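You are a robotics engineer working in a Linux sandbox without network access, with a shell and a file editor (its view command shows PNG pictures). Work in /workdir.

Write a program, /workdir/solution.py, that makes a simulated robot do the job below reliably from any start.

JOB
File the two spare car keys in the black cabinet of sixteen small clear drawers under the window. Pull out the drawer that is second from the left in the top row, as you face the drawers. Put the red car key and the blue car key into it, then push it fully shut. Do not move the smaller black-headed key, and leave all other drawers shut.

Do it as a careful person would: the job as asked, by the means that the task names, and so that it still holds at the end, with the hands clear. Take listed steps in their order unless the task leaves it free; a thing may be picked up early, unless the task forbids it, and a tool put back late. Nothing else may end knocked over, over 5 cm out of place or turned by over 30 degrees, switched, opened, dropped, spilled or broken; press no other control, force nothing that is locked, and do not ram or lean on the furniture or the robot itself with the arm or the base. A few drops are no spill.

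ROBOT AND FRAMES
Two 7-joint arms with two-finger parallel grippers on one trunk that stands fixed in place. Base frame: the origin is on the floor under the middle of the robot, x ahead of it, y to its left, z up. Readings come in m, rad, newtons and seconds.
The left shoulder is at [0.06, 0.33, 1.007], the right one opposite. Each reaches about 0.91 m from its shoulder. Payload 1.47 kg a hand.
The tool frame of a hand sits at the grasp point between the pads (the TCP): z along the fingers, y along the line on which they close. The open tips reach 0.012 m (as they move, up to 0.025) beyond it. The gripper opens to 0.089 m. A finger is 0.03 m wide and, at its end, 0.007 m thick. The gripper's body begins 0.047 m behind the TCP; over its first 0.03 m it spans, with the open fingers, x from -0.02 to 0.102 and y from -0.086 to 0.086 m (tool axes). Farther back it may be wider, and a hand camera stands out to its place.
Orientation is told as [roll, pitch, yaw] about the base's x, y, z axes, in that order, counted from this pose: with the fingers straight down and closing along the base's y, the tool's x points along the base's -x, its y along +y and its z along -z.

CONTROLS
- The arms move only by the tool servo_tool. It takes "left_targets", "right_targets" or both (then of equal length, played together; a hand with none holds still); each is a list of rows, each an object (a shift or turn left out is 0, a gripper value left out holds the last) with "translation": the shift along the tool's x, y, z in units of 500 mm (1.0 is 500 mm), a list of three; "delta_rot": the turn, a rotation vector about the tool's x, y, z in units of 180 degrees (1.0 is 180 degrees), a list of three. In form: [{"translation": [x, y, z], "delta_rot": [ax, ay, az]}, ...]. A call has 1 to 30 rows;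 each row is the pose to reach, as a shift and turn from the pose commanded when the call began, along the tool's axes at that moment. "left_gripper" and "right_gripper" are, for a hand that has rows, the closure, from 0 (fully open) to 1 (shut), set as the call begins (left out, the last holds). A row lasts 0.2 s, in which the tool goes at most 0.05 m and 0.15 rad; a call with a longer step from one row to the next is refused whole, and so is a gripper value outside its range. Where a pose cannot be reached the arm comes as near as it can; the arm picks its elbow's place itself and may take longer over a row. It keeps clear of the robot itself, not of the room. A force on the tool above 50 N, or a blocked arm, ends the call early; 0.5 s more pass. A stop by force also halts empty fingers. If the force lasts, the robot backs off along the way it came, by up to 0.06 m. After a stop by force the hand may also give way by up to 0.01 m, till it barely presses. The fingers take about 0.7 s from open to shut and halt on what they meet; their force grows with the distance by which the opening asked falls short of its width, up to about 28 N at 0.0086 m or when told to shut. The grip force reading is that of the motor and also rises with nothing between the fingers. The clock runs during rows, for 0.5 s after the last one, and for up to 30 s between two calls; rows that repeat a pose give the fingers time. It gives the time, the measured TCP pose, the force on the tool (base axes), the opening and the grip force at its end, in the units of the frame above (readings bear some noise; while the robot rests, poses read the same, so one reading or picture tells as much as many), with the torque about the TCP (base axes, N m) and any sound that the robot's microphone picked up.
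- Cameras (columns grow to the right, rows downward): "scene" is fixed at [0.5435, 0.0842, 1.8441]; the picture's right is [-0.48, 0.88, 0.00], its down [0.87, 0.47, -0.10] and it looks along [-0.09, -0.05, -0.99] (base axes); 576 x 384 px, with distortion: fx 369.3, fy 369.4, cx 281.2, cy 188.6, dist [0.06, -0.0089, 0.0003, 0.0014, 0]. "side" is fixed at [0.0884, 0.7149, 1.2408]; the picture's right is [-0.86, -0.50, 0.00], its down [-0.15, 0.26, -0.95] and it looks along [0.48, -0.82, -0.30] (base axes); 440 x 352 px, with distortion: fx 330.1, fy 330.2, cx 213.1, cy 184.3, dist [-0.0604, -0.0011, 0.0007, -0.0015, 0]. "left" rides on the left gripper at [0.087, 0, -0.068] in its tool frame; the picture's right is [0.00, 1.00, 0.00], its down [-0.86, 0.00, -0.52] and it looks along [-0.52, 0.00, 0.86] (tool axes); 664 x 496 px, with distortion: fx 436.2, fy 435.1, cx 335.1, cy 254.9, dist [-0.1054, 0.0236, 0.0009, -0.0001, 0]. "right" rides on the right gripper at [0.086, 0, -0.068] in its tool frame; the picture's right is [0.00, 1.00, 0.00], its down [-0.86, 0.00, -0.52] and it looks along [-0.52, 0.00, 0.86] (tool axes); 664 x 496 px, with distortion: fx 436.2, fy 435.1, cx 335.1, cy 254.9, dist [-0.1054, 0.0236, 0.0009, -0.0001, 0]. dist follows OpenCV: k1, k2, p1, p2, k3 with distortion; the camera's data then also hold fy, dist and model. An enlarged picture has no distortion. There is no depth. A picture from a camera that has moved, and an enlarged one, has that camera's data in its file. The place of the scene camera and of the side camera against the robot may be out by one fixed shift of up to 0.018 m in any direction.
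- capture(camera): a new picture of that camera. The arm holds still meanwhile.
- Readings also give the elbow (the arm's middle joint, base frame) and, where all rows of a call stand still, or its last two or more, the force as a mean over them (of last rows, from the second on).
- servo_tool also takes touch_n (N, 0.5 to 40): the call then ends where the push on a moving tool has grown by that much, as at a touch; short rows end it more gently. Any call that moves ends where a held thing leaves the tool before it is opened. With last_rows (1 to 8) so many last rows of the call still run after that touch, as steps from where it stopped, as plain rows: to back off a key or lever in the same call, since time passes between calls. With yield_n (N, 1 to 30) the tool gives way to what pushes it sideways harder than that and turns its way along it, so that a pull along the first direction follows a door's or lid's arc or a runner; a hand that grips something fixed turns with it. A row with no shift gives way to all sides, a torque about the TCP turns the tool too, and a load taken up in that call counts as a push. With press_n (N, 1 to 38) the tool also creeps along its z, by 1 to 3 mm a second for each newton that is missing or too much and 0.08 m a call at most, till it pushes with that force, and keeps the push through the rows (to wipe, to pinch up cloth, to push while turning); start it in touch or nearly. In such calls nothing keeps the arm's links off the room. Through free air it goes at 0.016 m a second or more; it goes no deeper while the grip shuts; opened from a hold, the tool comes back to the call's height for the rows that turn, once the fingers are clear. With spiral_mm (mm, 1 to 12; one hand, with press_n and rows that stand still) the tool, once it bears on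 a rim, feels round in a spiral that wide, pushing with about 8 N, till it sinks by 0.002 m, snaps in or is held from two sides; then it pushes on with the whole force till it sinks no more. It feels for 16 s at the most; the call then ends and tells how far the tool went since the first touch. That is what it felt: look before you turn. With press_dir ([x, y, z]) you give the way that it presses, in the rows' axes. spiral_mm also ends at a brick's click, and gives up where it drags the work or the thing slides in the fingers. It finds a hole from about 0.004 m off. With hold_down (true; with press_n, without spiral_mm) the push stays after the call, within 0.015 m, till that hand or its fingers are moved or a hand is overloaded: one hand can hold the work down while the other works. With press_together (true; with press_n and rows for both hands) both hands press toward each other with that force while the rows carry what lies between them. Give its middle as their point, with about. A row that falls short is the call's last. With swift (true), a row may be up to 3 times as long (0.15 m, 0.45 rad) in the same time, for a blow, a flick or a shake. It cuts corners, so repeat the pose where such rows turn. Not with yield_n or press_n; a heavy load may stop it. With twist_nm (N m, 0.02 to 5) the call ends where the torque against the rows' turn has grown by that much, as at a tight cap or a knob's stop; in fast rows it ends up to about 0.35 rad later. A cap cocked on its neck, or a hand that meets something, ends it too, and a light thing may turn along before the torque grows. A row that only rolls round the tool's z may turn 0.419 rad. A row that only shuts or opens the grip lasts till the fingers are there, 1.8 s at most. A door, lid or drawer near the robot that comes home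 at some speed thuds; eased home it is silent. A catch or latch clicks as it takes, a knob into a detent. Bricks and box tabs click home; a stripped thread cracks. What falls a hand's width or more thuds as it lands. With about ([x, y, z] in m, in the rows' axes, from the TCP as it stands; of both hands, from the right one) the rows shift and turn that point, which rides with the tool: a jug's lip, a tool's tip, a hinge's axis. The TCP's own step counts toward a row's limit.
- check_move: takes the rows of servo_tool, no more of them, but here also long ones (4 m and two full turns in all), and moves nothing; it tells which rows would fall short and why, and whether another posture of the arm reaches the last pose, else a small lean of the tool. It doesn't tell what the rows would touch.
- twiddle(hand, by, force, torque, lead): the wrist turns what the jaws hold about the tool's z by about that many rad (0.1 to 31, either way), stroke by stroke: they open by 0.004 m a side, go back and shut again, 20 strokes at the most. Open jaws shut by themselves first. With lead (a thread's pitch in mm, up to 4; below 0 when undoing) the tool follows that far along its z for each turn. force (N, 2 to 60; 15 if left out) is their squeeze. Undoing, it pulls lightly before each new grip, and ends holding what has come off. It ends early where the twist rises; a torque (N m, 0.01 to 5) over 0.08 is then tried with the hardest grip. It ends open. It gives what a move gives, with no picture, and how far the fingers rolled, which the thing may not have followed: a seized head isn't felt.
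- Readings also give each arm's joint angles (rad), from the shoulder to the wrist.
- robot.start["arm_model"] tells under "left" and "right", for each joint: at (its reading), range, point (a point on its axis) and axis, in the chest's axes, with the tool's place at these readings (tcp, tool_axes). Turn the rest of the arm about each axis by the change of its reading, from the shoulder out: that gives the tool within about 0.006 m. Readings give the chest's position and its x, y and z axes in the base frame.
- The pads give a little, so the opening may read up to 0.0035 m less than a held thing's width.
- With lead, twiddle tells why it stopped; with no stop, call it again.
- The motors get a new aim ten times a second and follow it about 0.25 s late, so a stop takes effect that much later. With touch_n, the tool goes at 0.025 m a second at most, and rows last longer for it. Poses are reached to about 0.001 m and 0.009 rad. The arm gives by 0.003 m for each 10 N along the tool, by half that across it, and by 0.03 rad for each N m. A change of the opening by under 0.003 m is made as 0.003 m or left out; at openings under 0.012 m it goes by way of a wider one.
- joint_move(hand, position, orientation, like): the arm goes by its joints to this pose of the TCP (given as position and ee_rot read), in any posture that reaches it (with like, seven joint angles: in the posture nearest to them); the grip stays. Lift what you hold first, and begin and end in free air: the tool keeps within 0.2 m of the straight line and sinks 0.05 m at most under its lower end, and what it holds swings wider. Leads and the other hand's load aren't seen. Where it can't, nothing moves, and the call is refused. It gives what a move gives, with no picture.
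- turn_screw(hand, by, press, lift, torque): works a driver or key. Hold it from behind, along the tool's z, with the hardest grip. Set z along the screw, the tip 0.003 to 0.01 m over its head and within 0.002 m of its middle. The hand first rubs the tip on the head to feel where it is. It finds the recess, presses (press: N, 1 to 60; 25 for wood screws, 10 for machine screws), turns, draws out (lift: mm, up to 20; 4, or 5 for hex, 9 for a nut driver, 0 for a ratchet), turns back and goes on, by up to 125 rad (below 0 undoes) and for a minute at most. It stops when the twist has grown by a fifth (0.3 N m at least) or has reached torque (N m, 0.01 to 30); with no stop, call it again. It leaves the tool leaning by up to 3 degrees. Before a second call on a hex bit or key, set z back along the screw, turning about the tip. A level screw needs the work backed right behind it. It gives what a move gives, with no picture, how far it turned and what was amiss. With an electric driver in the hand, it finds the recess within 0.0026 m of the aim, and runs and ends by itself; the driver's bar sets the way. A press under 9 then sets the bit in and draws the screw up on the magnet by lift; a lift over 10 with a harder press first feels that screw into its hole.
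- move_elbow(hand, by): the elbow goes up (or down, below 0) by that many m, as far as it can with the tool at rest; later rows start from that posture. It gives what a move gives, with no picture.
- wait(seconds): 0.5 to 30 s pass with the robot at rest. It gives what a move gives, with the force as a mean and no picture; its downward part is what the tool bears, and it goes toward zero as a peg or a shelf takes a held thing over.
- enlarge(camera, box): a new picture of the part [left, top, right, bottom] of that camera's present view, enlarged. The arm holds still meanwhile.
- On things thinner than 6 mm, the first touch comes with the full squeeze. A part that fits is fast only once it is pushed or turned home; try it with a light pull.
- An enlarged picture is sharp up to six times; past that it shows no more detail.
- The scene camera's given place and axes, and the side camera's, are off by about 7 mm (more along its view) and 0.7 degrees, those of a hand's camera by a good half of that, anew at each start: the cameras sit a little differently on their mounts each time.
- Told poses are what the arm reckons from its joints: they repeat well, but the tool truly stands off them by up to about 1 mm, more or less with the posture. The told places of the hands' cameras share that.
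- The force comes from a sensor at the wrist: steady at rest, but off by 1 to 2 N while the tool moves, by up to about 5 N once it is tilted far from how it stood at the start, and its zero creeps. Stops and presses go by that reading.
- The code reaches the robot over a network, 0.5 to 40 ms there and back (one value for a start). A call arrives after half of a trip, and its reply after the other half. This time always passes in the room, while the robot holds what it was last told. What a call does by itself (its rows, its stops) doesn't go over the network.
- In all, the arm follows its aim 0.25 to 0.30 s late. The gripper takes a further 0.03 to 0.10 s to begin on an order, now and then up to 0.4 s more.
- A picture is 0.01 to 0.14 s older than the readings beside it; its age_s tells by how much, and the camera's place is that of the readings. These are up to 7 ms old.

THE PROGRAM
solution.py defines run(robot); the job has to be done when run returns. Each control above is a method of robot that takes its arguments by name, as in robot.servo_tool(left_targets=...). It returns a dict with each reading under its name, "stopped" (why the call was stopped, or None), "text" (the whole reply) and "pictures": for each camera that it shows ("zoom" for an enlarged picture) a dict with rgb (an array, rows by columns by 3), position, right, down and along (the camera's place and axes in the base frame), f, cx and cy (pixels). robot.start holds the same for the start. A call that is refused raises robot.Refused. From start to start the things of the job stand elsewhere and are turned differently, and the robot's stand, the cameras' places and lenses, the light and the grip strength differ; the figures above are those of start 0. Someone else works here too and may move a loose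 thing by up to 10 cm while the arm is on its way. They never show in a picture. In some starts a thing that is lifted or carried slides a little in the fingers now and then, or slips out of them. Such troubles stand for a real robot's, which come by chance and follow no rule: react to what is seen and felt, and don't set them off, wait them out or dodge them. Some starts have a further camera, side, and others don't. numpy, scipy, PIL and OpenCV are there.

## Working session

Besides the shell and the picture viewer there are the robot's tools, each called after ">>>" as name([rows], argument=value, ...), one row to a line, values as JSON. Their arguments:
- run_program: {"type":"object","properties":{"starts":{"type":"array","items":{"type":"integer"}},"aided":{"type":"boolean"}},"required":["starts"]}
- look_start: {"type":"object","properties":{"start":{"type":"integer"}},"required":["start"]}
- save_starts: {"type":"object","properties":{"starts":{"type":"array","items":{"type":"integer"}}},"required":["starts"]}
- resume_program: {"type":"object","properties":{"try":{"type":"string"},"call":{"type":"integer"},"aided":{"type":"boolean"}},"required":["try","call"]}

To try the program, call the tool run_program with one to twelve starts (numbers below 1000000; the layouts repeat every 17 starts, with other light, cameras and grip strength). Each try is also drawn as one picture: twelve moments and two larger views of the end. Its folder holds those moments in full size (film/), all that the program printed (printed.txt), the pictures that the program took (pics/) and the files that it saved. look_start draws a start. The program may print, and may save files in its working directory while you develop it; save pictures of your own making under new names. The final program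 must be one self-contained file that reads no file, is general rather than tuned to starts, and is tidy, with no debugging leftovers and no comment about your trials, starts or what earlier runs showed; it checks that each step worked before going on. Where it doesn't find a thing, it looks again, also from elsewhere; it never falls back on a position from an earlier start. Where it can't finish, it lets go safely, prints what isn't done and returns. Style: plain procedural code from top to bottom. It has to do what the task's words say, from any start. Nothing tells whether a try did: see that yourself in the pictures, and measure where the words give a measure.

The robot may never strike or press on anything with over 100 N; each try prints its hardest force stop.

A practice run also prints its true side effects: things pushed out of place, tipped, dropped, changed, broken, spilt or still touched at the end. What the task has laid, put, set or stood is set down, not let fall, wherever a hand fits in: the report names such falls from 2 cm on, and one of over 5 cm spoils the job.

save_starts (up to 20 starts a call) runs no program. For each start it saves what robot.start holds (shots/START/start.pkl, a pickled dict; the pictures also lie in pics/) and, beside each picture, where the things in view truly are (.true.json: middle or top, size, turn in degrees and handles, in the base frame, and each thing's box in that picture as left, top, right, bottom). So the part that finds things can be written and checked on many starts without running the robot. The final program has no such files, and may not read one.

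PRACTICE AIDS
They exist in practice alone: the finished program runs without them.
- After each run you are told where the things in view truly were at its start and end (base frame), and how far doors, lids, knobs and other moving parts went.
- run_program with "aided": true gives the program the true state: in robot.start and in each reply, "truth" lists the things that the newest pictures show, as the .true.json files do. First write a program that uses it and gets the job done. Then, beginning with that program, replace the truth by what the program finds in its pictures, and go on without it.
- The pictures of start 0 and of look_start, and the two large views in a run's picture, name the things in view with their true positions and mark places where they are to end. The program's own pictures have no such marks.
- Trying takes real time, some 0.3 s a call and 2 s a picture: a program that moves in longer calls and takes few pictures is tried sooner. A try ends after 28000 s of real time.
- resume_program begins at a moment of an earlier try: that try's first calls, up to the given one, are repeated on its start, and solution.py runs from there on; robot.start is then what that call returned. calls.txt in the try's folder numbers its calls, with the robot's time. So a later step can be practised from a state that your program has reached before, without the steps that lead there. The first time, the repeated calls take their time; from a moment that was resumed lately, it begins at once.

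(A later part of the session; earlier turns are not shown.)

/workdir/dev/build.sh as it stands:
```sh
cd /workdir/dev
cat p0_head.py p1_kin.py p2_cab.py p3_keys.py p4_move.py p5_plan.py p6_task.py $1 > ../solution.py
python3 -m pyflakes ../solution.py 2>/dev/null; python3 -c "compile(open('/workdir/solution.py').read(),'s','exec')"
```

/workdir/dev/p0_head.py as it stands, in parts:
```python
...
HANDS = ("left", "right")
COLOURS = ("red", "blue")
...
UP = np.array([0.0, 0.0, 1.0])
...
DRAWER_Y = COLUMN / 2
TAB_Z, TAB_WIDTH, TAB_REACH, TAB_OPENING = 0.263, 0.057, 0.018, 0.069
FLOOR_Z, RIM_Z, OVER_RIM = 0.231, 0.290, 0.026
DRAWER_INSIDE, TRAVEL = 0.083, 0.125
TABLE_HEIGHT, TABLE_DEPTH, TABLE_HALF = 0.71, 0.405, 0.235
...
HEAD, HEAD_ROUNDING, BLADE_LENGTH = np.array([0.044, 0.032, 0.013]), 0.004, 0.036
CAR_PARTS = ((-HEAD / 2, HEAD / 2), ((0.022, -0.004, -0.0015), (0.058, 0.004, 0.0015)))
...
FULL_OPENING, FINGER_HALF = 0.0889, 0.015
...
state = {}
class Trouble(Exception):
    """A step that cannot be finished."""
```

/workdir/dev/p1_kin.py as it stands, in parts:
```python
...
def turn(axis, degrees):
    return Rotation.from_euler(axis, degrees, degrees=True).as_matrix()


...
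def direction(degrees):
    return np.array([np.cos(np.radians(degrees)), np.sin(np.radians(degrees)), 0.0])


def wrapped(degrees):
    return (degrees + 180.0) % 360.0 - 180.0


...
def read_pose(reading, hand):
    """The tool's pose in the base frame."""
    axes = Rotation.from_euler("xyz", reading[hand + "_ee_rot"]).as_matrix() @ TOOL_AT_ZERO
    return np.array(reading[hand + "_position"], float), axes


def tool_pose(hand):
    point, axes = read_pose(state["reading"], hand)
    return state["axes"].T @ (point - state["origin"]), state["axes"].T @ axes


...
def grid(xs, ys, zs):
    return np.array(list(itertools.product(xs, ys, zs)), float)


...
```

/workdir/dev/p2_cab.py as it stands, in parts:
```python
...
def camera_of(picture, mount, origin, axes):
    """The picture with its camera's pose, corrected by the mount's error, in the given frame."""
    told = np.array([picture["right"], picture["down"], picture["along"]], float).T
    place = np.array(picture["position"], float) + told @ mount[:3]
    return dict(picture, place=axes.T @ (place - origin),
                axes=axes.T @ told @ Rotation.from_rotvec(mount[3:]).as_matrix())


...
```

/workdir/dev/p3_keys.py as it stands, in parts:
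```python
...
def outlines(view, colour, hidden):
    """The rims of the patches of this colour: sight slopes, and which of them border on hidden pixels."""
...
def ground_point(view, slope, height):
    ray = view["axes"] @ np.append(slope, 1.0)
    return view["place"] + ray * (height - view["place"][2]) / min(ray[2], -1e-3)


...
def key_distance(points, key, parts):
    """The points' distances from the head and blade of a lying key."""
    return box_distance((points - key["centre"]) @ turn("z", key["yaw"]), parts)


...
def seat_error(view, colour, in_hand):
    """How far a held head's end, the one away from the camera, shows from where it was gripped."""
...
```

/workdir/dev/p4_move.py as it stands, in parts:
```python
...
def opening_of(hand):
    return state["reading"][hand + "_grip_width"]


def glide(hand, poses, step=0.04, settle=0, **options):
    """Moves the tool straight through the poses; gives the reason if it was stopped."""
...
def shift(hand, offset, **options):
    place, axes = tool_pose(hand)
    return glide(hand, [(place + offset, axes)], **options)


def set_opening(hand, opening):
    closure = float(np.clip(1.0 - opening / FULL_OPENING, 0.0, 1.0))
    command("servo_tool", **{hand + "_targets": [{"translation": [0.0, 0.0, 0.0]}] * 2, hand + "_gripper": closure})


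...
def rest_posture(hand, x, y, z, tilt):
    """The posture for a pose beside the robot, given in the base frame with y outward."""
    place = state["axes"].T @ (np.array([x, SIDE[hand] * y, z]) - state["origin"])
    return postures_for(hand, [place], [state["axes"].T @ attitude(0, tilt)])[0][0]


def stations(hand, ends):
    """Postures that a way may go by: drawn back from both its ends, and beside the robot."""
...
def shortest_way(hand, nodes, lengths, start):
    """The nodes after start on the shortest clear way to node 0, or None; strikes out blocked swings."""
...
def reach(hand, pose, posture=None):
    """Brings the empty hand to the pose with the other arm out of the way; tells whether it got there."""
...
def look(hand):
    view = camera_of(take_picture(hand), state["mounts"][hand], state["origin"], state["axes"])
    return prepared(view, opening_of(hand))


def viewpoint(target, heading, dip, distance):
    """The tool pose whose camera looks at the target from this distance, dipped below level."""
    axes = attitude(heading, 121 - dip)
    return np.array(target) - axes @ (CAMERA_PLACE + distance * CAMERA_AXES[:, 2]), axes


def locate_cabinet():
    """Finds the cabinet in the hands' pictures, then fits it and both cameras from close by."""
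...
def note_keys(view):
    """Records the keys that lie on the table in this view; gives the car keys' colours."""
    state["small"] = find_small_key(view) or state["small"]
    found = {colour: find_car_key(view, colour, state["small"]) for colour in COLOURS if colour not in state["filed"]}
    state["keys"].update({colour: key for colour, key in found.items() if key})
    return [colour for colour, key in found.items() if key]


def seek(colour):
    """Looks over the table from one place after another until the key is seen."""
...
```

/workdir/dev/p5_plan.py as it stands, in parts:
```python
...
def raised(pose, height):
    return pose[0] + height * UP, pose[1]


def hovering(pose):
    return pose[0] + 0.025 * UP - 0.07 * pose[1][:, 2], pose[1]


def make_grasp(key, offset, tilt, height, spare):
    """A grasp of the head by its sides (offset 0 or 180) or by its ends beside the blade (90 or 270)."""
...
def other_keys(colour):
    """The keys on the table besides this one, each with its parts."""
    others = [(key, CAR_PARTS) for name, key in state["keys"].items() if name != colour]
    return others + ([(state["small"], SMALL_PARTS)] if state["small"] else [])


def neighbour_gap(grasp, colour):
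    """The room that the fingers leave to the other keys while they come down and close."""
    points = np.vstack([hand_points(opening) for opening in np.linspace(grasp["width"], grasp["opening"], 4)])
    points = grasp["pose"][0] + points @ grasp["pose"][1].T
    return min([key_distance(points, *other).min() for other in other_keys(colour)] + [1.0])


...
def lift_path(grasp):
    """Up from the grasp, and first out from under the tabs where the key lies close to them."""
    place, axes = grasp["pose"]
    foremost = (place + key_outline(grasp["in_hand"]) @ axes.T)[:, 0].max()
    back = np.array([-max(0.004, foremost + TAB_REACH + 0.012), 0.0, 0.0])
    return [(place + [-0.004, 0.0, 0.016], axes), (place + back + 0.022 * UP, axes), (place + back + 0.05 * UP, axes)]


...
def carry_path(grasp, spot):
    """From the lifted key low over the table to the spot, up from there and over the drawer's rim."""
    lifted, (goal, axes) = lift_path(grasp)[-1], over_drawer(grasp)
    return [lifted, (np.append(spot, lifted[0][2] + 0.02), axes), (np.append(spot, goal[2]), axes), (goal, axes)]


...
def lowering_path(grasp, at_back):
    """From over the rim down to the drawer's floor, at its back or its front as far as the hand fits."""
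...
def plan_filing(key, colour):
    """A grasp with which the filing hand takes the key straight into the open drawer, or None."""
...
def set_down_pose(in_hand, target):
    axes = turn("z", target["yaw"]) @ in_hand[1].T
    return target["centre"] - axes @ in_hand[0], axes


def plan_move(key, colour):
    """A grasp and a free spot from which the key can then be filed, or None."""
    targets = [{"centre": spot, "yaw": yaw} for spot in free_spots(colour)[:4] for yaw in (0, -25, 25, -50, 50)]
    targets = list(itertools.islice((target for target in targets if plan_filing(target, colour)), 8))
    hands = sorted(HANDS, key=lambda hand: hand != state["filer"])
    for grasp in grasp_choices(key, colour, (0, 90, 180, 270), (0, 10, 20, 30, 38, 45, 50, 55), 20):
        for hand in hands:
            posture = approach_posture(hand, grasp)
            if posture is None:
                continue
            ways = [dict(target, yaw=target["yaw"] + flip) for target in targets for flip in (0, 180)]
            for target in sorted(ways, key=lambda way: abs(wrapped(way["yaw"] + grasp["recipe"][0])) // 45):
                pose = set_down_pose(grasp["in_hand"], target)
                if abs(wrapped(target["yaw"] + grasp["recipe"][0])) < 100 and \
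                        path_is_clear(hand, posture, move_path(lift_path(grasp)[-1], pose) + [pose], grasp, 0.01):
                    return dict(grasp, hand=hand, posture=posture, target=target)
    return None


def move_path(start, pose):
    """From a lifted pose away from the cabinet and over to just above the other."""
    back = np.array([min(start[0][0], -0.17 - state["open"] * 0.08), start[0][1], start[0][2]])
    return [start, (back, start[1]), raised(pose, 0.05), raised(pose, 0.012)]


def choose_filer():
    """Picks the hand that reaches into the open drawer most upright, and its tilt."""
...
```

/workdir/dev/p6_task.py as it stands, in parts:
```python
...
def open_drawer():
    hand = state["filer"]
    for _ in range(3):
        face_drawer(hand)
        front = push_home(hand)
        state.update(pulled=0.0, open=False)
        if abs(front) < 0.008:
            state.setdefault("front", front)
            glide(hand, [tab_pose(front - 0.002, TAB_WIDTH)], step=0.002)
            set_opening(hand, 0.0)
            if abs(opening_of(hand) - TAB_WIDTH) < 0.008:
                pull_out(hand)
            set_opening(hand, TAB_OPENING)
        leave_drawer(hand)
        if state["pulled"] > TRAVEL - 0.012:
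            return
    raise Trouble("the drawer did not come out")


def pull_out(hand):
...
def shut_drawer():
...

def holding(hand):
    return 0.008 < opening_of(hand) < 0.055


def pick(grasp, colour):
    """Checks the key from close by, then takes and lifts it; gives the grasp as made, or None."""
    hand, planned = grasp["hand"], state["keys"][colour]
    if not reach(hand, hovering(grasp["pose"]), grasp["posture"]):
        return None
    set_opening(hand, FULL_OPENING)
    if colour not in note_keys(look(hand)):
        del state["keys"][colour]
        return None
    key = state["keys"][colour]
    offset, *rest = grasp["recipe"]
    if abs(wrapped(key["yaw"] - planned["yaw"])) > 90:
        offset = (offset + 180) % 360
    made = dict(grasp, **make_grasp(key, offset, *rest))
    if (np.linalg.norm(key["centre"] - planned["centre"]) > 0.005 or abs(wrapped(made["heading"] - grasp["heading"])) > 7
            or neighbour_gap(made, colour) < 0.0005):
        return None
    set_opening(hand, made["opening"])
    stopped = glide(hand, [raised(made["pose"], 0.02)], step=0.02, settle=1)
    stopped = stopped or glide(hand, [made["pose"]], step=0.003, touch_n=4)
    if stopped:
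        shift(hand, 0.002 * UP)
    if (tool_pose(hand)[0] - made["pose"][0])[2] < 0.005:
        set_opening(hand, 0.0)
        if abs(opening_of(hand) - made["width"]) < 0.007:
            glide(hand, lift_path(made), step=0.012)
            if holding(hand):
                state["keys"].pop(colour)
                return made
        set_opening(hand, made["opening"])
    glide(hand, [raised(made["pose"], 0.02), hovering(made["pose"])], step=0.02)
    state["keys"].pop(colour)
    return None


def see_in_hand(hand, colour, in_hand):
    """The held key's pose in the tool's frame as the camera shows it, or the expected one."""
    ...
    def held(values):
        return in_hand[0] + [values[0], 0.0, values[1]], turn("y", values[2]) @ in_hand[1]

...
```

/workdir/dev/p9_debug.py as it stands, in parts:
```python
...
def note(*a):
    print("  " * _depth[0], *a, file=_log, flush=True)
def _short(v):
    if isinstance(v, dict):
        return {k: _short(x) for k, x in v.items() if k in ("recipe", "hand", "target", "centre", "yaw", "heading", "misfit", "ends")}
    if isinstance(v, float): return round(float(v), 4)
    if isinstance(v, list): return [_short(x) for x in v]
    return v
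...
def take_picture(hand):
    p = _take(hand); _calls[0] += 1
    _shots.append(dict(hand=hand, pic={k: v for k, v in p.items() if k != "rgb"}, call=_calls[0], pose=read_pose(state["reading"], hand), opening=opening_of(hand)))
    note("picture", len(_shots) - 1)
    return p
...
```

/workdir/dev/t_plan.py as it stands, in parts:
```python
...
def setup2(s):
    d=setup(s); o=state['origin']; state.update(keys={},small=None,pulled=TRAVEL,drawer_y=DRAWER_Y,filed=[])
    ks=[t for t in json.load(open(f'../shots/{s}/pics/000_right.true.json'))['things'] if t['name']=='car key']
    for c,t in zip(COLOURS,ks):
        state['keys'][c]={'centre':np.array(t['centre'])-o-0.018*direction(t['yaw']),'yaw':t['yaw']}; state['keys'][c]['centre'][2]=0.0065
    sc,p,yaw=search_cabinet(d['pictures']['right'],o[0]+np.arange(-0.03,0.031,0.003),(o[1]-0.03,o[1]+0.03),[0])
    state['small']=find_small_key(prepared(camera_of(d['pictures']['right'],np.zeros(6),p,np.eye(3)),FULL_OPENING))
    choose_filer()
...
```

```bash
cd /workdir/dev; python3 - <<'E'
s=open('p6_task.py').read()
s=s.replace('''            set_opening(hand, 0.0)
            if abs(opening_of(hand) - TAB_WIDTH) < 0.008:
                pull_out(hand)
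''','''            aimed = tool_pose(hand)[0]
            set_opening(hand, 0.0)
            if abs(opening_of(hand) - TAB_WIDTH) < 0.008:
                shift(hand, (tool_pose(hand)[0] - aimed) * [0, 1, 0])
                pull_out(hand)
''')
s=s[:s.index('def holding(')]+'''def holding(hand):
    return 0.008 < opening_of(hand) < 0.055 and state["reading"][hand + "_finger_force"] > 5


def pick(grasp, colour):
    """Checks the key from close by, then takes and lifts it; gives the grasp as made, or None."""
    hand, planned = grasp["hand"], state["keys"].pop(colour)
    if not reach(hand, hovering(grasp["pose"]), grasp["posture"]):
        return None
    set_opening(hand, FULL_OPENING)
    if colour not in note_keys(look(hand)):
        return None
    key = state["keys"][colour]
    offset, *rest = grasp["recipe"]
    if abs(wrapped(key["yaw"] - planned["yaw"])) > 90:
        return None
    made = dict(grasp, **make_grasp(key, offset, *rest))
    if (np.linalg.norm(key["centre"] - planned["centre"]) > 0.004 or abs(wrapped(key["yaw"] - planned["yaw"])) > 6
            or neighbour_gap(made, colour) < 0.0005):
        return None
    del state["keys"][colour]
    set_opening(hand, made["opening"])
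    stopped = glide(hand, [raised(made["pose"], 0.02)], step=0.02, settle=1)
    if stopped or glide(hand, [made["pose"]], step=0.003, touch_n=4):
        shift(hand, 0.002 * UP)
    if (tool_pose(hand)[0] - made["pose"][0])[2] < 0.005:
        set_opening(hand, 0.0)
        if abs(opening_of(hand) - made["width"]) < 0.005:
            glide(hand, lift_path(made), step=0.012)
            if holding(hand):
                return made
        set_opening(hand, made["opening"])
    glide(hand, [raised(tool_pose(hand), 0.01), hovering(made["pose"])], step=0.02)
    return None


def let_go(hand, spare):
    """Opens a little and draws the fingers straight back."""
    set_opening(hand, opening_of(hand) + spare)
    place, axes = tool_pose(hand)
    glide(hand, [(place - 0.03 * axes[:, 2], axes), (place - 0.085 * axes[:, 2] + 0.015 * UP, axes)], step=0.015)


def lay_on_table(grasp, target):
    """Sets the held key down by touch at the target's place and yaw, and lets it go."""
    hand = grasp["hand"]
    pose = set_down_pose(grasp["in_hand"], target)
    glide(hand, [raised(pose, 0.05)], step=0.025, settle=1)
    if holding(hand):
        if not glide(hand, [raised(pose, 0.008)], step=0.005, touch_n=3):
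            glide(hand, [raised(pose, -0.003)], step=0.0015, touch_n=3)
        let_go(hand, 0.02)


def move_key(grasp, colour):
    """Lays the key on the free spot that the grasp was planned for."""
    grasp = pick(grasp, colour)
    if grasp is None:
        return
    hand = grasp["hand"]
    glide(hand, move_path(tool_pose(hand), set_down_pose(grasp["in_hand"], grasp["target"]))[1:2], step=0.025)
    if holding(hand):
        lay_on_table(grasp, grasp["target"])
    set_opening(hand, FULL_OPENING)
    note_keys(look(hand))


def is_in_drawer(colour):
    """Looks into the open drawer for the key; one seen through its clear floor shows too small."""
    hand = state["filer"]
    for target, dip in (((-0.05, DRAWER_Y, FLOOR_Z), 80), ((-0.06, DRAWER_Y, FLOOR_Z), 66)):
        if not reach(hand, viewpoint(target, 0, dip, 0.26)):
            continue
        set_opening(hand, FULL_OPENING)
        view = look(hand)
        for slopes, _ in outlines(view, colour, view["hidden"]):
            rim = np.array([ground_point(view, slope, FLOOR_Z + 0.012)[:2] for slope in slopes], np.float32)
            (x, y), size, _ = cv2.minAreaRect(rim)
            note("drawer", colour, x, y, size)
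            if -state["pulled"] < x < 0.03 and abs(y - state["drawer_y"]) < DRAWER_INSIDE / 2 and max(size) > 0.03:
                return True
    return False


def sits_as_taken(grasp, colour):
    hand = grasp["hand"]
    view = camera_of(take_picture(hand), state["mounts"][hand], *read_pose(state["reading"], hand))
    note("seat", seat_error(view, colour, grasp["in_hand"]))
    return seat_error(view, colour, grasp["in_hand"]) < 0.007


def lower_into_drawer(grasp):
    """Lowers the key until it bears on something; tells whether that is low in the drawer."""
    hand = grasp["hand"]
    entered, near, floor = lowering_path(grasp, at_back=not state["filed"])
    if glide(hand, [entered, near], step=0.005, touch_n=3):
        shift(hand, 0.003 * np.sign(entered[0] - tool_pose(hand)[0]) * [1, 0, 1])
    touched = holding(hand) and shift(hand, (floor[0][2] - 0.008 - tool_pose(hand)[0][2]) * UP, step=0.002, touch_n=3)
    height = tool_pose(hand)[0][2] - floor[0][2]
    note("lowered", (tool_pose(hand)[0] - floor[0]) * 1000)
    if touched and height < 0.007:
        shift(hand, 0.002 * UP)
    return bool(touched) and holding(hand) and height < 0.034


def put_in_drawer(grasp, colour):
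    """Carries the held key into the drawer; if it has slid or does not go in, back to the table."""
    hand = grasp["hand"]
    _, low, high, over = carry_path(grasp, grasp["spot"])
    glide(hand, [low, high], step=0.03)
    if holding(hand) and sits_as_taken(grasp, colour):
        glide(hand, [over], step=0.025, settle=1)
        if holding(hand) and lower_into_drawer(grasp):
            let_go(hand, 0.009)
            return
        glide(hand, [(over[0] - (OVER_RIM + 0.02) * UP, over[1])] * (tool_pose(hand)[0][2] < over[0][2] - 0.05) + [over], step=0.01)
        if holding(hand):
            state["pulled_known"] = False
            glide(hand, [high], step=0.025)
    if holding(hand):
        glide(hand, [low], step=0.03)
    if holding(hand):
        lay_on_table(grasp, {"centre": np.append(grasp["spot"], HEAD[2] / 2), "yaw": -grasp["recipe"][0]})


def make_fileable(colour):
    """Finds the key and, if it lies awkwardly, lays it on a free spot; gives the grasp for filing it."""
    for _ in range(10):
        if colour in state["keys"] or seek(colour):
            key = state["keys"][colour]
            grasp = plan_filing(key, colour)
            if grasp:
                return grasp
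            near = [name for name, other in state["keys"].items() if np.linalg.norm(other["centre"] - key["centre"]) < 0.12]
            moves = ((plan_move(state["keys"][name], name), name) for name in sorted(near, key=lambda name: name != colour))
            grasp, name = next((move for move in moves if move[0]), (None, None))
            if grasp:
                move_key(grasp, name)
                continue
        if not state["open"]:
            break
        shut_drawer()
    raise Trouble("the %s key %s" % (colour, "cannot be taken" if colour in state["keys"] else "was not found"))


def file_key(colour):
    for _ in range(12):
        grasp = make_fileable(colour)
        if not (state["open"] and state["pulled_known"]):
            open_drawer()
        grasp = pick(grasp, colour)
        if grasp:
            put_in_drawer(grasp, colour)
            if is_in_drawer(colour):
                state["filed"].append(colour)
                return
    raise Trouble("the %s key could not be put into the drawer" % colour)


def attempt(step, *arguments):
    """Runs a step and tells whether it worked; if not, says why and sets down what is held."""
    try:
        step(*arguments)
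        return True
    except (Trouble, state["robot"].Refused) as trouble:
        print("Not done:", trouble)
    for hand in filter(holding, HANDS):
        shift(hand, -tool_pose(hand)[0][2] * UP, step=0.005, touch_n=3)
        let_go(hand, 0.01)
    return False


def prepare():
    locate_cabinet()
    choose_filer()


def run(robot):
    state.clear()
    state.update(robot=robot, reading=robot.start, arms=robot.start["arm_model"], parked=dict.fromkeys(HANDS, False),
                 chest=np.array(robot.start["chest position"], float), origin=np.array([2.0, 0.0, TABLE_HEIGHT]),
                 axes=np.eye(3), keys={}, small=None, filed=[], open=False, pulled=0.0, pulled_known=False,
                 drawer_y=DRAWER_Y)
    if attempt(prepare):
        for colour in [colour for colour in COLOURS if attempt(make_fileable, colour)]:
            attempt(file_key, colour)
        if state["open"]:
            attempt(shut_drawer)
    for hand in HANDS:
        attempt(park, hand)
    print("In the drawer: %s. The drawer is %s." % (" and ".join(state["filed"]) or "no key", "open" if state["open"] else "shut"))
'''
s=s.replace('''        if state["pulled"] > TRAVEL - 0.012:
            return''','''        if state["pulled"] > TRAVEL - 0.012:
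            state["pulled_known"] = True
            return''')
open('p6_task.py','w').write(s)
s=open('p9_debug.py').read()
s=s.replace('"heading", "misfit", "ends")','"spot", "misfit", "ends")')
open('p9_debug.py','w').write(s)
E
cat > t_mc.py <<'E'
exec(open('t_plan.py').read().split("if __name__")[0])
import sys
from multiprocessing import Pool
def trial(seed):
    rng=np.random.default_rng(seed); s=seed%17; setup2(s); colour=COLOURS[rng.integers(2)]
    if colour=='blue' and rng.random()<0.7: del state['keys']['red']
    state['open']=rng.random()<0.7
    k0=state['keys'][colour]
    while True:
        k={'centre':k0['centre']+direction(rng.uniform(0,360))*rng.uniform(0.03,0.1),'yaw':wrapped(k0['yaw']+rng.uniform(-30,30))}
        pts=k['centre']+np.vstack([grid(np.linspace(p[0][0],p[1][0],8),np.linspace(p[0][1],p[1][1],6),[0]) for p in CAR_PARTS])@turn('z',k['yaw']).T
        if pts[:,0].max()>-0.003 or k['centre'][0]<-0.39 or abs(k['centre'][1])>0.225: continue
        if min(key_distance(pts,*o).min() for o in other_keys(colour))>0.003: break
    state['keys'][colour]=k; res='none'; was=state['open']; t0=time.time()
    g=plan_filing(k,colour)
    if g: res='file'; state['open']=True
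    else:
        g=plan_move(k,colour)
        if g: res='move'
        elif was:
            state['open']=False; g=plan_move(k,colour)
            if g: res='shut+move'
    if g:
        h=g['hand']; ends=np.array([g['posture'],rest_posture(h,0.25,0.42,1.2,0)])
        nodes=np.array(list(ends)+stations(h,ends)); w=shortest_way(h,nodes,np.abs(nodes[:,None]-nodes).max(2)+0.5,1)
        if w is None: res+=' NOROUTE'
    gap=min(key_distance(pts,*o).min() for o in other_keys(colour))
    return seed,s,colour,res,k['centre'][:2].round(3),round(k['yaw']),round(pts[:,0].max(),3),round(gap,3),round(time.time()-t0,1)
if __name__=='__main__':
    import collections
    R=Pool().map(trial,range(int(sys.argv[1])),1)
    print(collections.Counter(r[3] for r in R), max(r[-1] for r in R))
    for r in R:
        if r[3] not in('file','move','shut+move'): print(*r)
E
nproc; time OMP_NUM_THREADS=1 python3 t_mc.py 340
```

```text
2Traceback (most recent call last):
  File "/workdir/dev/t_mc.py", line 1, in <module>
    exec(open('t_plan.py').read().split("if __name__")[0])
    ~~~~^^^^^^^^^^^^^^^^^^^^^^^^^^^^^^^^^^^^^^^^^^^^^^^^^^
  File "<string>", line 1
    exec(open('t_kin.py').read().split("
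                                       ^
SyntaxError: unterminated string literal (detected at line 1)

real	0m0.030s
user	0m0.025s
sys	0m0.004s
```

```bash
cd /workdir/dev; sed -i '1s/.*/exec(open("t_plan.py").read().rsplit("if __name__",1)[0])/' t_mc.py; time OMP_NUM_THREADS=1 python3 t_mc.py 340
```

```text
Counter({'file': 220, 'move': 99, 'shut+move': 12, 'none': 8, 'move NOROUTE': 1}) 7.7
56 5 red none [-0.05  0.17] -143 -0.026 0.139 2.0
60 9 red none [-0.04  0.19] -149 -0.017 0.105 1.9
92 7 red none [-0.04  0.18] -167 -0.019 0.119 2.1
98 13 red none [-0.08  0.22] 74 -0.055 0.111 0.8
149 13 red none [-0.07  0.12] 122 -0.044 0.013 2.1
234 13 red move NOROUTE [-0.12  0.2 ] 131 -0.093 0.103 1.1
251 13 red none [-0.05  0.22] 80 -0.028 0.118 0.8
307 1 blue none [-0.02 -0.11] 85 -0.007 0.097 1.8
313 7 red none [-0.05  0.15] -130 -0.028 0.076 1.9
real	2m51.307s
user	5m37.191s
sys	0m2.586s
```

```bash
cd /workdir/dev; sed -i 's/(0, 10, 20, 30, 38, 45, 50, 55), 20)/(0, 10, 20, 30, 38, 45, 50, 55, 60, 65), 20)/' p5_plan.py; cat > t_mc2.py <<'E'
exec(open("t_mc.py").read().rsplit("if __name__",1)[0])
for seed in map(int,sys.argv[1:]): print(*trial(seed))
E
OMP_NUM_THREADS=1 python3 t_mc2.py 56 60 92 98 149 234 251 307 313; sh build.sh p9_debug.py
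```

```text
56 5 red shut+move [-0.05  0.17] -143 -0.026 0.139 1.9
60 9 red none [-0.04  0.19] -149 -0.017 0.105 2.1
92 7 red move [-0.04  0.18] -167 -0.019 0.119 1.0
98 13 red none [-0.08  0.22] 74 -0.055 0.111 1.0
149 13 red none [-0.07  0.12] 122 -0.044 0.013 2.0
234 13 red move NOROUTE [-0.12  0.2 ] 131 -0.093 0.103 1.1
251 13 red none [-0.05  0.22] 80 -0.028 0.118 0.8
307 1 blue none [-0.02 -0.11] 85 -0.007 0.097 3.0
313 7 red none [-0.05  0.15] -130 -0.028 0.076 2.5
```

>>> run_program(starts=[2,5,10,12,13,16])

```text
start 2: the program ran to its end; ended at 160 s after 96 calls; force stops 0; side effects: none; picture: runs/007_start2/film.png
truly, at the start (base frame, m): top second sundries cabinet drawer middle [0.86, 0.009, 0.958], slid to 0.0 (shut 0.0, open 0.125); car key middle [0.727, -0.143, 0.716], turned -9.0 degrees; top second sundries cabinet drawer inside top [0.861, 0.009, 0.941], turned -90.0 degrees; car key middle [0.511, -0.196, 0.716], turned -46.0 degrees
truly, at the end (base frame, m): top second sundries cabinet drawer middle [0.86, 0.009, 0.958], slid to -0.0 (shut 0.0, open 0.125); car key middle [0.883, 0.008, 0.947], turned 0.0 degrees; car key middle [0.86, 0.009, 0.96], turned 0.0 degrees
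truly, parts that move: top second sundries cabinet drawer slides from 0 (shut) to 125 (open) mm: 0 at the start, 0 to 124.8 on the way, -0 at the end; top right sundries cabinet drawer slides from 0 (shut) to 125 (open) mm: 0 at the start, 0 to 0 on the way, 0 at the end; top third sundries cabinet drawer slides from 0 (shut) to 125 (open) mm: 0 at the start, 0 to 0 on the way, 0 at the end; second right sundries cabinet drawer slides from 0 (shut) to 125 (open) mm: 0 at the start, 0 to 0 on the way, 0 at the end; second third sundries cabinet drawer slides from 0 (shut) to 125 (open) mm: 0 at the start, 0 to 0 on the way, 0 at the end; second second sundries cabinet drawer slides from 0 (shut) to 125 (open) mm: 0 at the start, 0 to 0 on the way, 0 at the end; third right sundries cabinet drawer slides from 0 (shut) to 125 (open) mm: 0 at the start, 0 to 0 on the way, 0 at the end; third third sundries cabinet drawer slides from 0 (shut) to 125 (open) mm: 0 at the start, 0 to 0 on the way, 0 at the end
In the drawer: red and blue. The drawer is shut.

start 5: the program ran to its end; ended at 226 s after 154 calls; force stops 0; side effects: none; picture: runs/007_start5/film.png
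truly, at the start (base frame, m): top second sundries cabinet drawer middle [0.76, -0.041, 0.958], slid to 0.0 (shut 0.0, open 0.125); car key middle [0.539, 0.083, 0.716], turned -146.0 degrees; top second sundries cabinet drawer inside top [0.761, -0.041, 0.941], turned -90.0 degrees; car key middle [0.528, -0.155, 0.716], turned 5.0 degrees
truly, at the end (base frame, m): top second sundries cabinet drawer middle [0.76, -0.041, 0.958], slid to -0.0 (shut 0.0, open 0.125); car key middle [0.769, -0.04, 0.948], turned 180.0 degrees; top second sundries cabinet drawer inside top [0.762, -0.041, 0.941], turned -90.0 degrees; car key middle [0.735, -0.041, 0.952], turned 0.0 degrees
truly, parts that move: top second sundries cabinet drawer slides from 0 (shut) to 125 (open) mm: 0 at the start, 0 to 124.8 on the way, -0 at the end; top right sundries cabinet drawer slides from 0 (shut) to 125 (open) mm: 0 at the start, 0 to 0 on the way, 0 at the end; top third sundries cabinet drawer slides from 0 (shut) to 125 (open) mm: 0 at the start, 0 to 0 on the way, 0 at the end; second right sundries cabinet drawer slides from 0 (shut) to 125 (open) mm: 0 at the start, 0 to 0 on the way, 0 at the end; second third sundries cabinet drawer slides from 0 (shut) to 125 (open) mm: 0 at the start, 0 to 0 on the way, 0 at the end; second second sundries cabinet drawer slides from 0 (shut) to 125 (open) mm: 0 at the start, 0 to 0 on the way, 0 at the end; third right sundries cabinet drawer slides from 0 (shut) to 125 (open) mm: 0 at the start, 0 to 0 on the way, 0 at the end; third third sundries cabinet drawer slides from 0 (shut) to 125 (open) mm: 0 at the start, 0 to 0 on the way, 0 at the end
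In the drawer: red and blue. The drawer is shut.

start 10: the program ran to its end; ended at 181 s after 113 calls; force stops 0; side effects: none; picture: runs/007_start10/film.png
truly, at the start (base frame, m): top second sundries cabinet drawer middle [0.86, 0.009, 0.958], slid to 0.0 (shut 0.0, open 0.125); car key middle [0.609, -0.088, 0.716], turned 54.0 degrees; top second sundries cabinet drawer inside top [0.861, 0.009, 0.941], turned -90.0 degrees; car key middle [0.727, -0.026, 0.716], turned -10.0 degrees
truly, at the end (base frame, m): top second sundries cabinet drawer middle [0.86, 0.009, 0.958], slid to -0.0 (shut 0.0, open 0.125); car key middle [0.884, 0.009, 0.947], turned 2.0 degrees; car key middle [0.861, 0.009, 0.96], turned 0.0 degrees
truly, parts that move: top second sundries cabinet drawer slides from 0 (shut) to 125 (open) mm: 0 at the start, 0 to 124.8 on the way, -0 at the end; top right sundries cabinet drawer slides from 0 (shut) to 125 (open) mm: 0 at the start, 0 to 0 on the way, 0 at the end; top third sundries cabinet drawer slides from 0 (shut) to 125 (open) mm: 0 at the start, 0 to 0 on the way, 0 at the end; second right sundries cabinet drawer slides from 0 (shut) to 125 (open) mm: 0 at the start, 0 to 0 on the way, 0 at the end; second third sundries cabinet drawer slides from 0 (shut) to 125 (open) mm: 0 at the start, 0 to 0 on the way, 0 at the end; second second sundries cabinet drawer slides from 0 (shut) to 125 (open) mm: 0 at the start, 0 to 0 on the way, 0 at the end; third right sundries cabinet drawer slides from 0 (shut) to 125 (open) mm: 0 at the start, 0 to 0 on the way, 0 at the end; third third sundries cabinet drawer slides from 0 (shut) to 125 (open) mm: 0 at the start, 0 to 0 on the way, 0 at the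 end
In the drawer: red and blue. The drawer is shut.

start 12: the program ran to its end; ended at 190 s after 114 calls; force stops 0; side effects: none; picture: runs/007_start12/film.png
truly, at the start (base frame, m): top second sundries cabinet drawer middle [0.81, 0.059, 0.958], slid to 0.0 (shut 0.0, open 0.125); car key middle [0.538, -0.014, 0.716], turned 174.0 degrees; top second sundries cabinet drawer inside top [0.811, 0.059, 0.941], turned -90.0 degrees; car key middle [0.697, -0.098, 0.717], turned -23.0 degrees
truly, at the end (base frame, m): top second sundries cabinet drawer middle [0.81, 0.059, 0.958], slid to -0.0 (shut 0.0, open 0.125); car key middle [0.819, 0.059, 0.948], turned 179.0 degrees; car key middle [0.786, 0.059, 0.952], turned 1.0 degrees
truly, parts that move: top second sundries cabinet drawer slides from 0 (shut) to 125 (open) mm: 0 at the start, 0 to 124.8 on the way, -0 at the end; top right sundries cabinet drawer slides from 0 (shut) to 125 (open) mm: 0 at the start, 0 to 0 on the way, 0 at the end; top third sundries cabinet drawer slides from 0 (shut) to 125 (open) mm: 0 at the start, 0 to 0 on the way, 0 at the end; second right sundries cabinet drawer slides from 0 (shut) to 125 (open) mm: 0 at the start, 0 to 0 on the way, 0 at the end; second third sundries cabinet drawer slides from 0 (shut) to 125 (open) mm: 0 at the start, 0 to 0 on the way, 0 at the end; second second sundries cabinet drawer slides from 0 (shut) to 125 (open) mm: 0 at the start, 0 to 0 on the way, 0 at the end; third right sundries cabinet drawer slides from 0 (shut) to 125 (open) mm: 0 at the start, 0 to 0 on the way, 0 at the end; third third sundries cabinet drawer slides from 0 (shut) to 125 (open) mm: 0 at the start, 0 to 0 on the way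, 0 at the end
In the drawer: red and blue. The drawer is shut.

start 13: the program ran to its end; ended at 207 s after 132 calls; force stops 0; side effects: none; picture: runs/007_start13/film.png
truly, at the start (base frame, m): top second sundries cabinet drawer middle [0.91, -0.091, 0.958], slid to 0.0 (shut 0.0, open 0.125); car key middle [0.786, 0.057, 0.716], turned 101.0 degrees; top second sundries cabinet drawer inside top [0.912, -0.091, 0.941], turned -90.0 degrees; car key middle [0.743, -0.083, 0.716], turned 35.0 degrees
truly, at the end (base frame, m): top second sundries cabinet drawer middle [0.91, -0.091, 0.958], slid to -0.0 (shut 0.0, open 0.125); car key middle [0.917, -0.09, 0.948], turned 180.0 degrees; top second sundries cabinet drawer inside top [0.912, -0.091, 0.941], turned -90.0 degrees; car key middle [0.898, -0.092, 0.953], turned -1.0 degrees
truly, parts that move: top second sundries cabinet drawer slides from 0 (shut) to 125 (open) mm: 0 at the start, 0 to 124.8 on the way, -0 at the end; top third sundries cabinet drawer slides from 0 (shut) to 125 (open) mm: 0 at the start, 0 to 0 on the way, 0 at the end; top right sundries cabinet drawer slides from 0 (shut) to 125 (open) mm: 0 at the start, 0 to 0 on the way, 0 at the end; second third sundries cabinet drawer slides from 0 (shut) to 125 (open) mm: 0 at the start, 0 to 0 on the way, 0 at the end; second second sundries cabinet drawer slides from 0 (shut) to 125 (open) mm: 0 at the start, 0 to 0 on the way, 0 at the end; second right sundries cabinet drawer slides from 0 (shut) to 125 (open) mm: 0 at the start, 0 to 0 on the way, 0 at the end; top left sundries cabinet drawer slides from 0 (shut) to 125 (open) mm: 0 at the start, 0 to 0 on the way, 0 at the end; third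 third sundries cabinet drawer slides from 0 (shut) to 125 (open) mm: 0 at the start, 0 to 0 on the way, 0 at the end
In the drawer: red and blue. The drawer is shut.

start 16: the program ran to its end; ended at 187 s after 116 calls; force stops 0; side effects: none; picture: runs/007_start16/film.png
truly, at the start (base frame, m): top second sundries cabinet drawer middle [0.86, 0.059, 0.958], slid to 0.0 (shut 0.0, open 0.125); car key middle [0.571, 0.22, 0.716], turned 170.0 degrees; top second sundries cabinet drawer inside top [0.861, 0.059, 0.941], turned -90.0 degrees; car key middle [0.618, -0.191, 0.716], turned 48.0 degrees
truly, at the end (base frame, m): top second sundries cabinet drawer middle [0.86, 0.059, 0.958], slid to -0.0 (shut 0.0, open 0.125); car key middle [0.867, 0.058, 0.948], turned 180.0 degrees; car key middle [0.855, 0.057, 0.954], turned 0.0 degrees
truly, parts that move: top second sundries cabinet drawer slides from 0 (shut) to 125 (open) mm: 0 at the start, 0 to 124.8 on the way, -0 at the end; top right sundries cabinet drawer slides from 0 (shut) to 125 (open) mm: 0 at the start, 0 to 0 on the way, 0 at the end; top third sundries cabinet drawer slides from 0 (shut) to 125 (open) mm: 0 at the start, 0 to 0 on the way, 0 at the end; second right sundries cabinet drawer slides from 0 (shut) to 125 (open) mm: 0 at the start, 0 to 0 on the way, 0 at the end; second third sundries cabinet drawer slides from 0 (shut) to 125 (open) mm: 0 at the start, 0 to 0 on the way, 0 at the end; second second sundries cabinet drawer slides from 0 (shut) to 125 (open) mm: 0 at the start, 0 to 0 on the way, 0 at the end; third right sundries cabinet drawer slides from 0 (shut) to 125 (open) mm: 0 at the start, 0 to 0 on the way, 0 at the end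; third third sundries cabinet drawer slides from 0 (shut) to 125 (open) mm: 0 at the start, 0 to 0 on the way, 0 at the end
In the drawer: red and blue. The drawer is shut.
```

```bash
cd /workdir; cat > dev/summ.py <<'E'
import sys,re,numpy as np
for r in sys.argv[1:]:
    ev=[]; fmax=(0,''); small=[]
    for l in open(r+'/log.txt'):
        t=l.strip()
        m=re.match(r'(\d+) (servo|joint) \w t .*? F (\[.*?\]) w (\S+) (\S+)(.*)',t)
        if m:
            f=np.linalg.norm(eval(m.group(3))); rest=m.group(6)
            if f>fmax[0]: fmax=(f,m.group(1))
            if 'left the tool' in rest: ev.append('SLIP@'+m.group(1))
            elif 'stopped' in rest and 'as much as' not in rest: ev.append('STOP@%s:%s'%(m.group(1),rest[:90]))
            rest=re.sub(r"\{.*?\}|stopped in.*measured one",'',rest).strip()
            if rest and 'stopped' not in rest: ev.append('['+rest[:60]+']')
        elif t.startswith('> seek'): ev.append('seek')
        elif t.startswith('> move_key'): ev.append('move')
        elif t.startswith('> open_drawer'): ev.append('open')
        elif t.startswith('> shut_drawer'): ev.append('shut')
        elif t.startswith('> drag'): ev.append('DRAG')
        elif t.startswith('< pick'):
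            m=re.search(r"recipe': \((\d+), (\d+), (\S+), (\S+)\)",t); ev.append(t.split()[2][0].upper()+('(%s,%s%s%s)'%(m.group(1),m.group(2),'^' if m.group(3)!='0.0025' else '','n' if m.group(4)!='0.024' else '') if m else '-miss'))
        elif t.startswith('seat'): ev.append('s%.0f'%(1000*float(t.split()[1])))
        elif t.startswith('lowered'): ev.append('h%.0f'%float(t.strip(']').split()[-1]))
        elif t.startswith('< is_in') and 'False' in t: ev.append('notin')
        elif t.startswith('< push_home'): ev.append('p%.1f'%(1000*float(t.split()[-1])))
        elif t.startswith('< find_small_key {'): small.append([float(x) for x in re.findall(r'-?\d+\.\d*',t)[:4]])
        elif 'Traceback' in t: ev.append('CRASH')
    s=np.array(small); sp=('%.0fmm/%.0f'%(1000*np.ptp(s[:,:2],axis=0).max(),np.ptp(s[:,3])) if len(s) else 'NONE')
    print(r.split('/')[-1],' '.join(ev),'| F%.1f@%s'%fmax,'small',sp)
E
python3 dev/summ.py runs/007_*; grep -i -h "sound\|thud\|click" runs/007_start2/calls.txt | head -3; head -5 runs/007_start2/calls.txt
```

```text
007_start10 seek move B(0,38) open p-1.1 R(0,26) s0 h8 B(0,26) s1 h13 shut p-0.7 | F5.4@52 small 5mm/10
007_start12 seek move B(0,50n) open p-1.3 R(180,12) s1 h3 B(0,12) s0 h8 shut p-1.1 | F3.3@54 small 3mm/5
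007_start13 seek move R(270,45) move B-miss move B(0,20) open p-1.0 R(180,28) s2 h6 B(0,28) s1 h12 shut p-1.0 | F3.7@72 small 4mm/0
007_start16 seek move B(0,20) open p-2.2 R(180,22) s1 h5 B-miss B(0,22) s2 h11 shut p-2.3 | F3.5@18 small 0mm/0
007_start2 seek open p-0.9 R(0,41n) s2 h-1 B(0,26) s2 h13 shut p-1.3 | F5.5@5 small 0mm/0
007_start5 seek open p-0.7 R(180,20) SLIP@50 notin seek SLIP@71 R-miss seek R(180,12) SLIP@87 notin seek R(180,12) s1 h4 B(0,12) s0 h7 shut p-0.7 | F3.5@117 small 1mm/0
1 4.4 s joint_move
2 10.0 s joint_move
3 11.0 s wait
4 11.0 s capture
5 12.8 s joint_move
```

View /workdir/runs/007_start12/film.png

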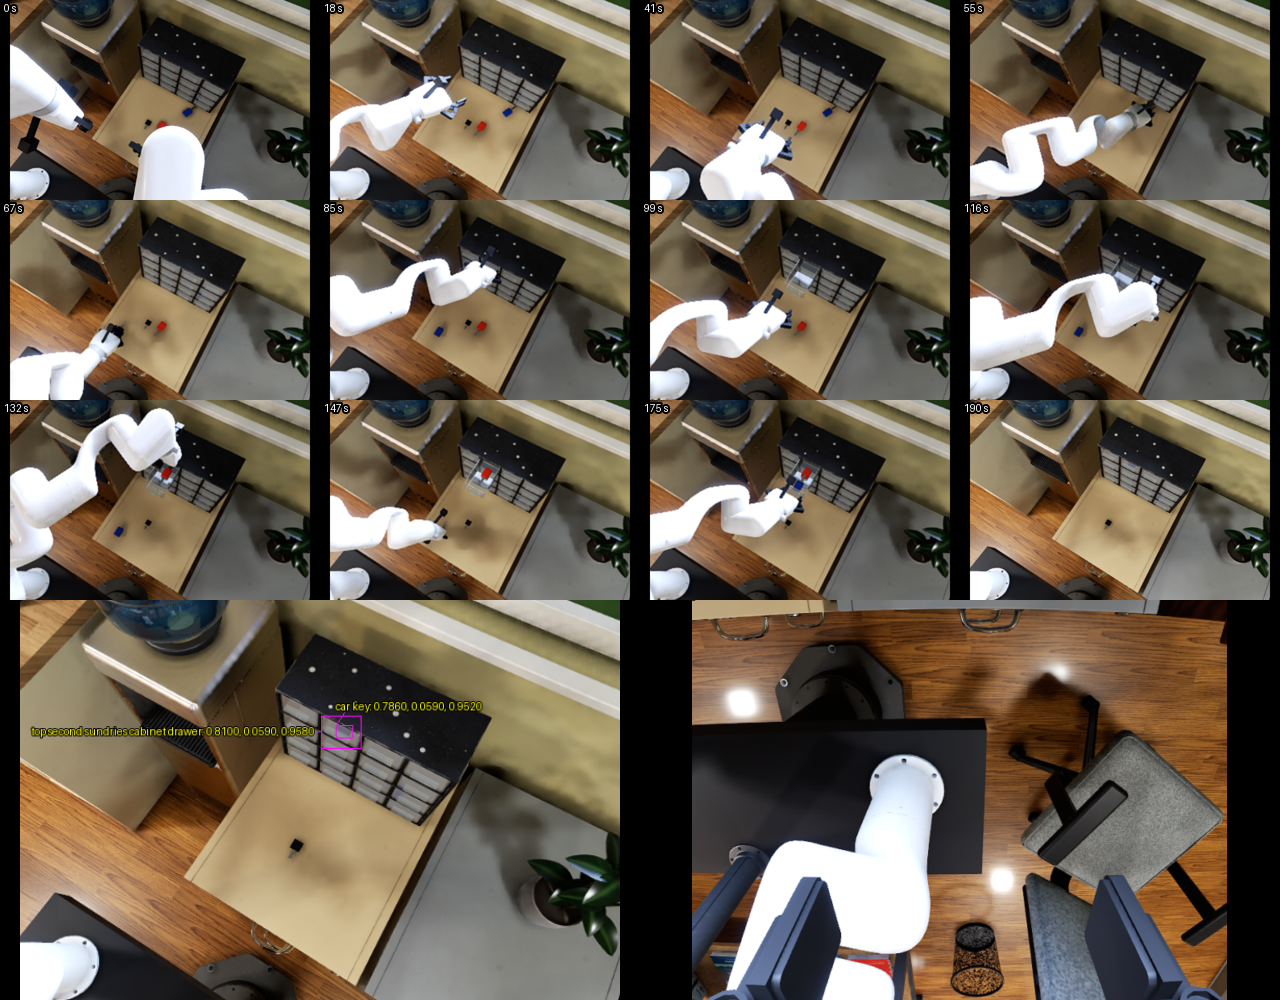

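```bash
cd /workdir; grep -B5 "left the tool" runs/007_start5/log.txt | grep -v "<" | cut -c1-125; grep -A3 "picture" runs/007_start5/log.txt | grep "car_key red" | cut -c1-110; grep "^ *5 joint\|^ *4 joint" runs/007_start2/log.txt;  grep "^ *5[0-4] " runs/007_start10/log.txt | cut -c1-120
```

```text
   47 servo r t 74.1 [-134.5  183.    31.3] F [0.3, -0.2, -0.1] w 0.0564 0.1 {'touch_n': 4}  
   48 servo r t 75.7 [-134.4  182.8   31.3] F [0.4, 0.0, 0.1] w 0.032 24.7   
   49 servo r t 77.4 [-139.6  182.    80.3] F [0.0, 0.0, -0.2] w 0.032 24.9   
 > put_in_drawer red
   50 servo r t 80.8 [-170.7  178.7  346.2] F [0.4, 0.2, -0.5] w 0.0 19.4  stopped in row 14 (right hand): the held thing lef
--
   67 servo r t 97.7 [-189.2  179.2  123.3] F [0.4, 0.4, 0.1] w 0.0555 0.0   
   68 servo r t 99.2 [-172.7  178.2   49.2] F [0.3, 0.1, 0.1] w 0.0555 0.1   
   69 servo r t 101.2 [-173.   178.2   29.9] F [0.3, -0.1, 0.0] w 0.0555 0.0 {'touch_n': 4}  
   70 servo r t 102.5 [-173.4  178.    29.5] F [0.2, 0.3, -0.2] w 0.032 24.5   
   71 servo r t 104.4 [-177.4  178.9   79.9] F [0.0, 0.3, -0.3] w 0.0076 3.1  stopped in row 6 (right hand): the held thing l
--
   84 servo r t 120.8 [-176.   180.2   30. ] F [0.4, 0.0, 0.2] w 0.0555 0.1 {'touch_n': 4}  
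   85 servo r t 122.2 [-176.   180.    29.9] F [0.4, 0.1, 0.4] w 0.032 25.0   
   86 servo r t 123.9 [-180.5  179.8   79.6] F [0.4, -0.1, -0.5] w 0.032 24.8   
 > put_in_drawer red
   87 servo r t 126.1 [-170.   176.9  291.2] F [0.4, -0.2, 0.0] w 0.0 20.4  stopped in row 9 (right hand): the held thing lef
     < find_car_key red {'centre': array([-0.134,  0.183,  0.006]), 'yaw': -146.1016, 'misfit': 0.0005, 'ends'
   < find_car_key red {'centre': array([-0.133,  0.184,  0.006]), 'yaw': -146.3614, 'misfit': 0.0003, 'ends': 
     < find_car_key red {'centre': array([-0.173,  0.178,  0.006]), 'yaw': 177.0312, 'misfit': 0.0005, 'ends':
   < find_car_key red {'centre': array([-0.172,  0.178,  0.006]), 'yaw': 176.8588, 'misfit': 0.0004, 'ends': [
     < find_car_key red {'centre': array([-0.176,  0.179,  0.006]), 'yaw': 177.8267, 'misfit': 0.0006, 'ends':
   < find_car_key red {'centre': array([-0.175,  0.18 ,  0.006]), 'yaw': 176.7825, 'misfit': 0.0004, 'ends': [
     < find_car_key red {'centre': array([-0.173,  0.197,  0.006]), 'yaw': 178.7988, 'misfit': 0.0006, 'ends':
   < find_car_key red {'centre': array([-0.172,  0.197,  0.006]), 'yaw': 178.26, 'misfit': 0.0004, 'ends': [np
   5 joint l t 12.8 [-240.1    0.   335.4] F [1.0, -5.2, 1.3] w 0.0888 0.0   
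   51 servo l t 81.7 [-27.8  48.4 269.7] F [0.6, -1.1, -0.4] w 0.0688 0.1   
   52 servo l t 82.8 [-28.2  46.5 270.5] F [0.2, -5.3, 1.0] w 0.0557 28.0   
   53 servo l t 83.5 [-28.5  46.5 270.4] F [0.5, -2.8, 1.1] w 0.0557 28.1   
   54 servo l t 86.4 [-143.1   47.1  269.9] F [0.7, 0.4, -0.5] w 0.0557 27.6 {'yield_n': 4}  
```

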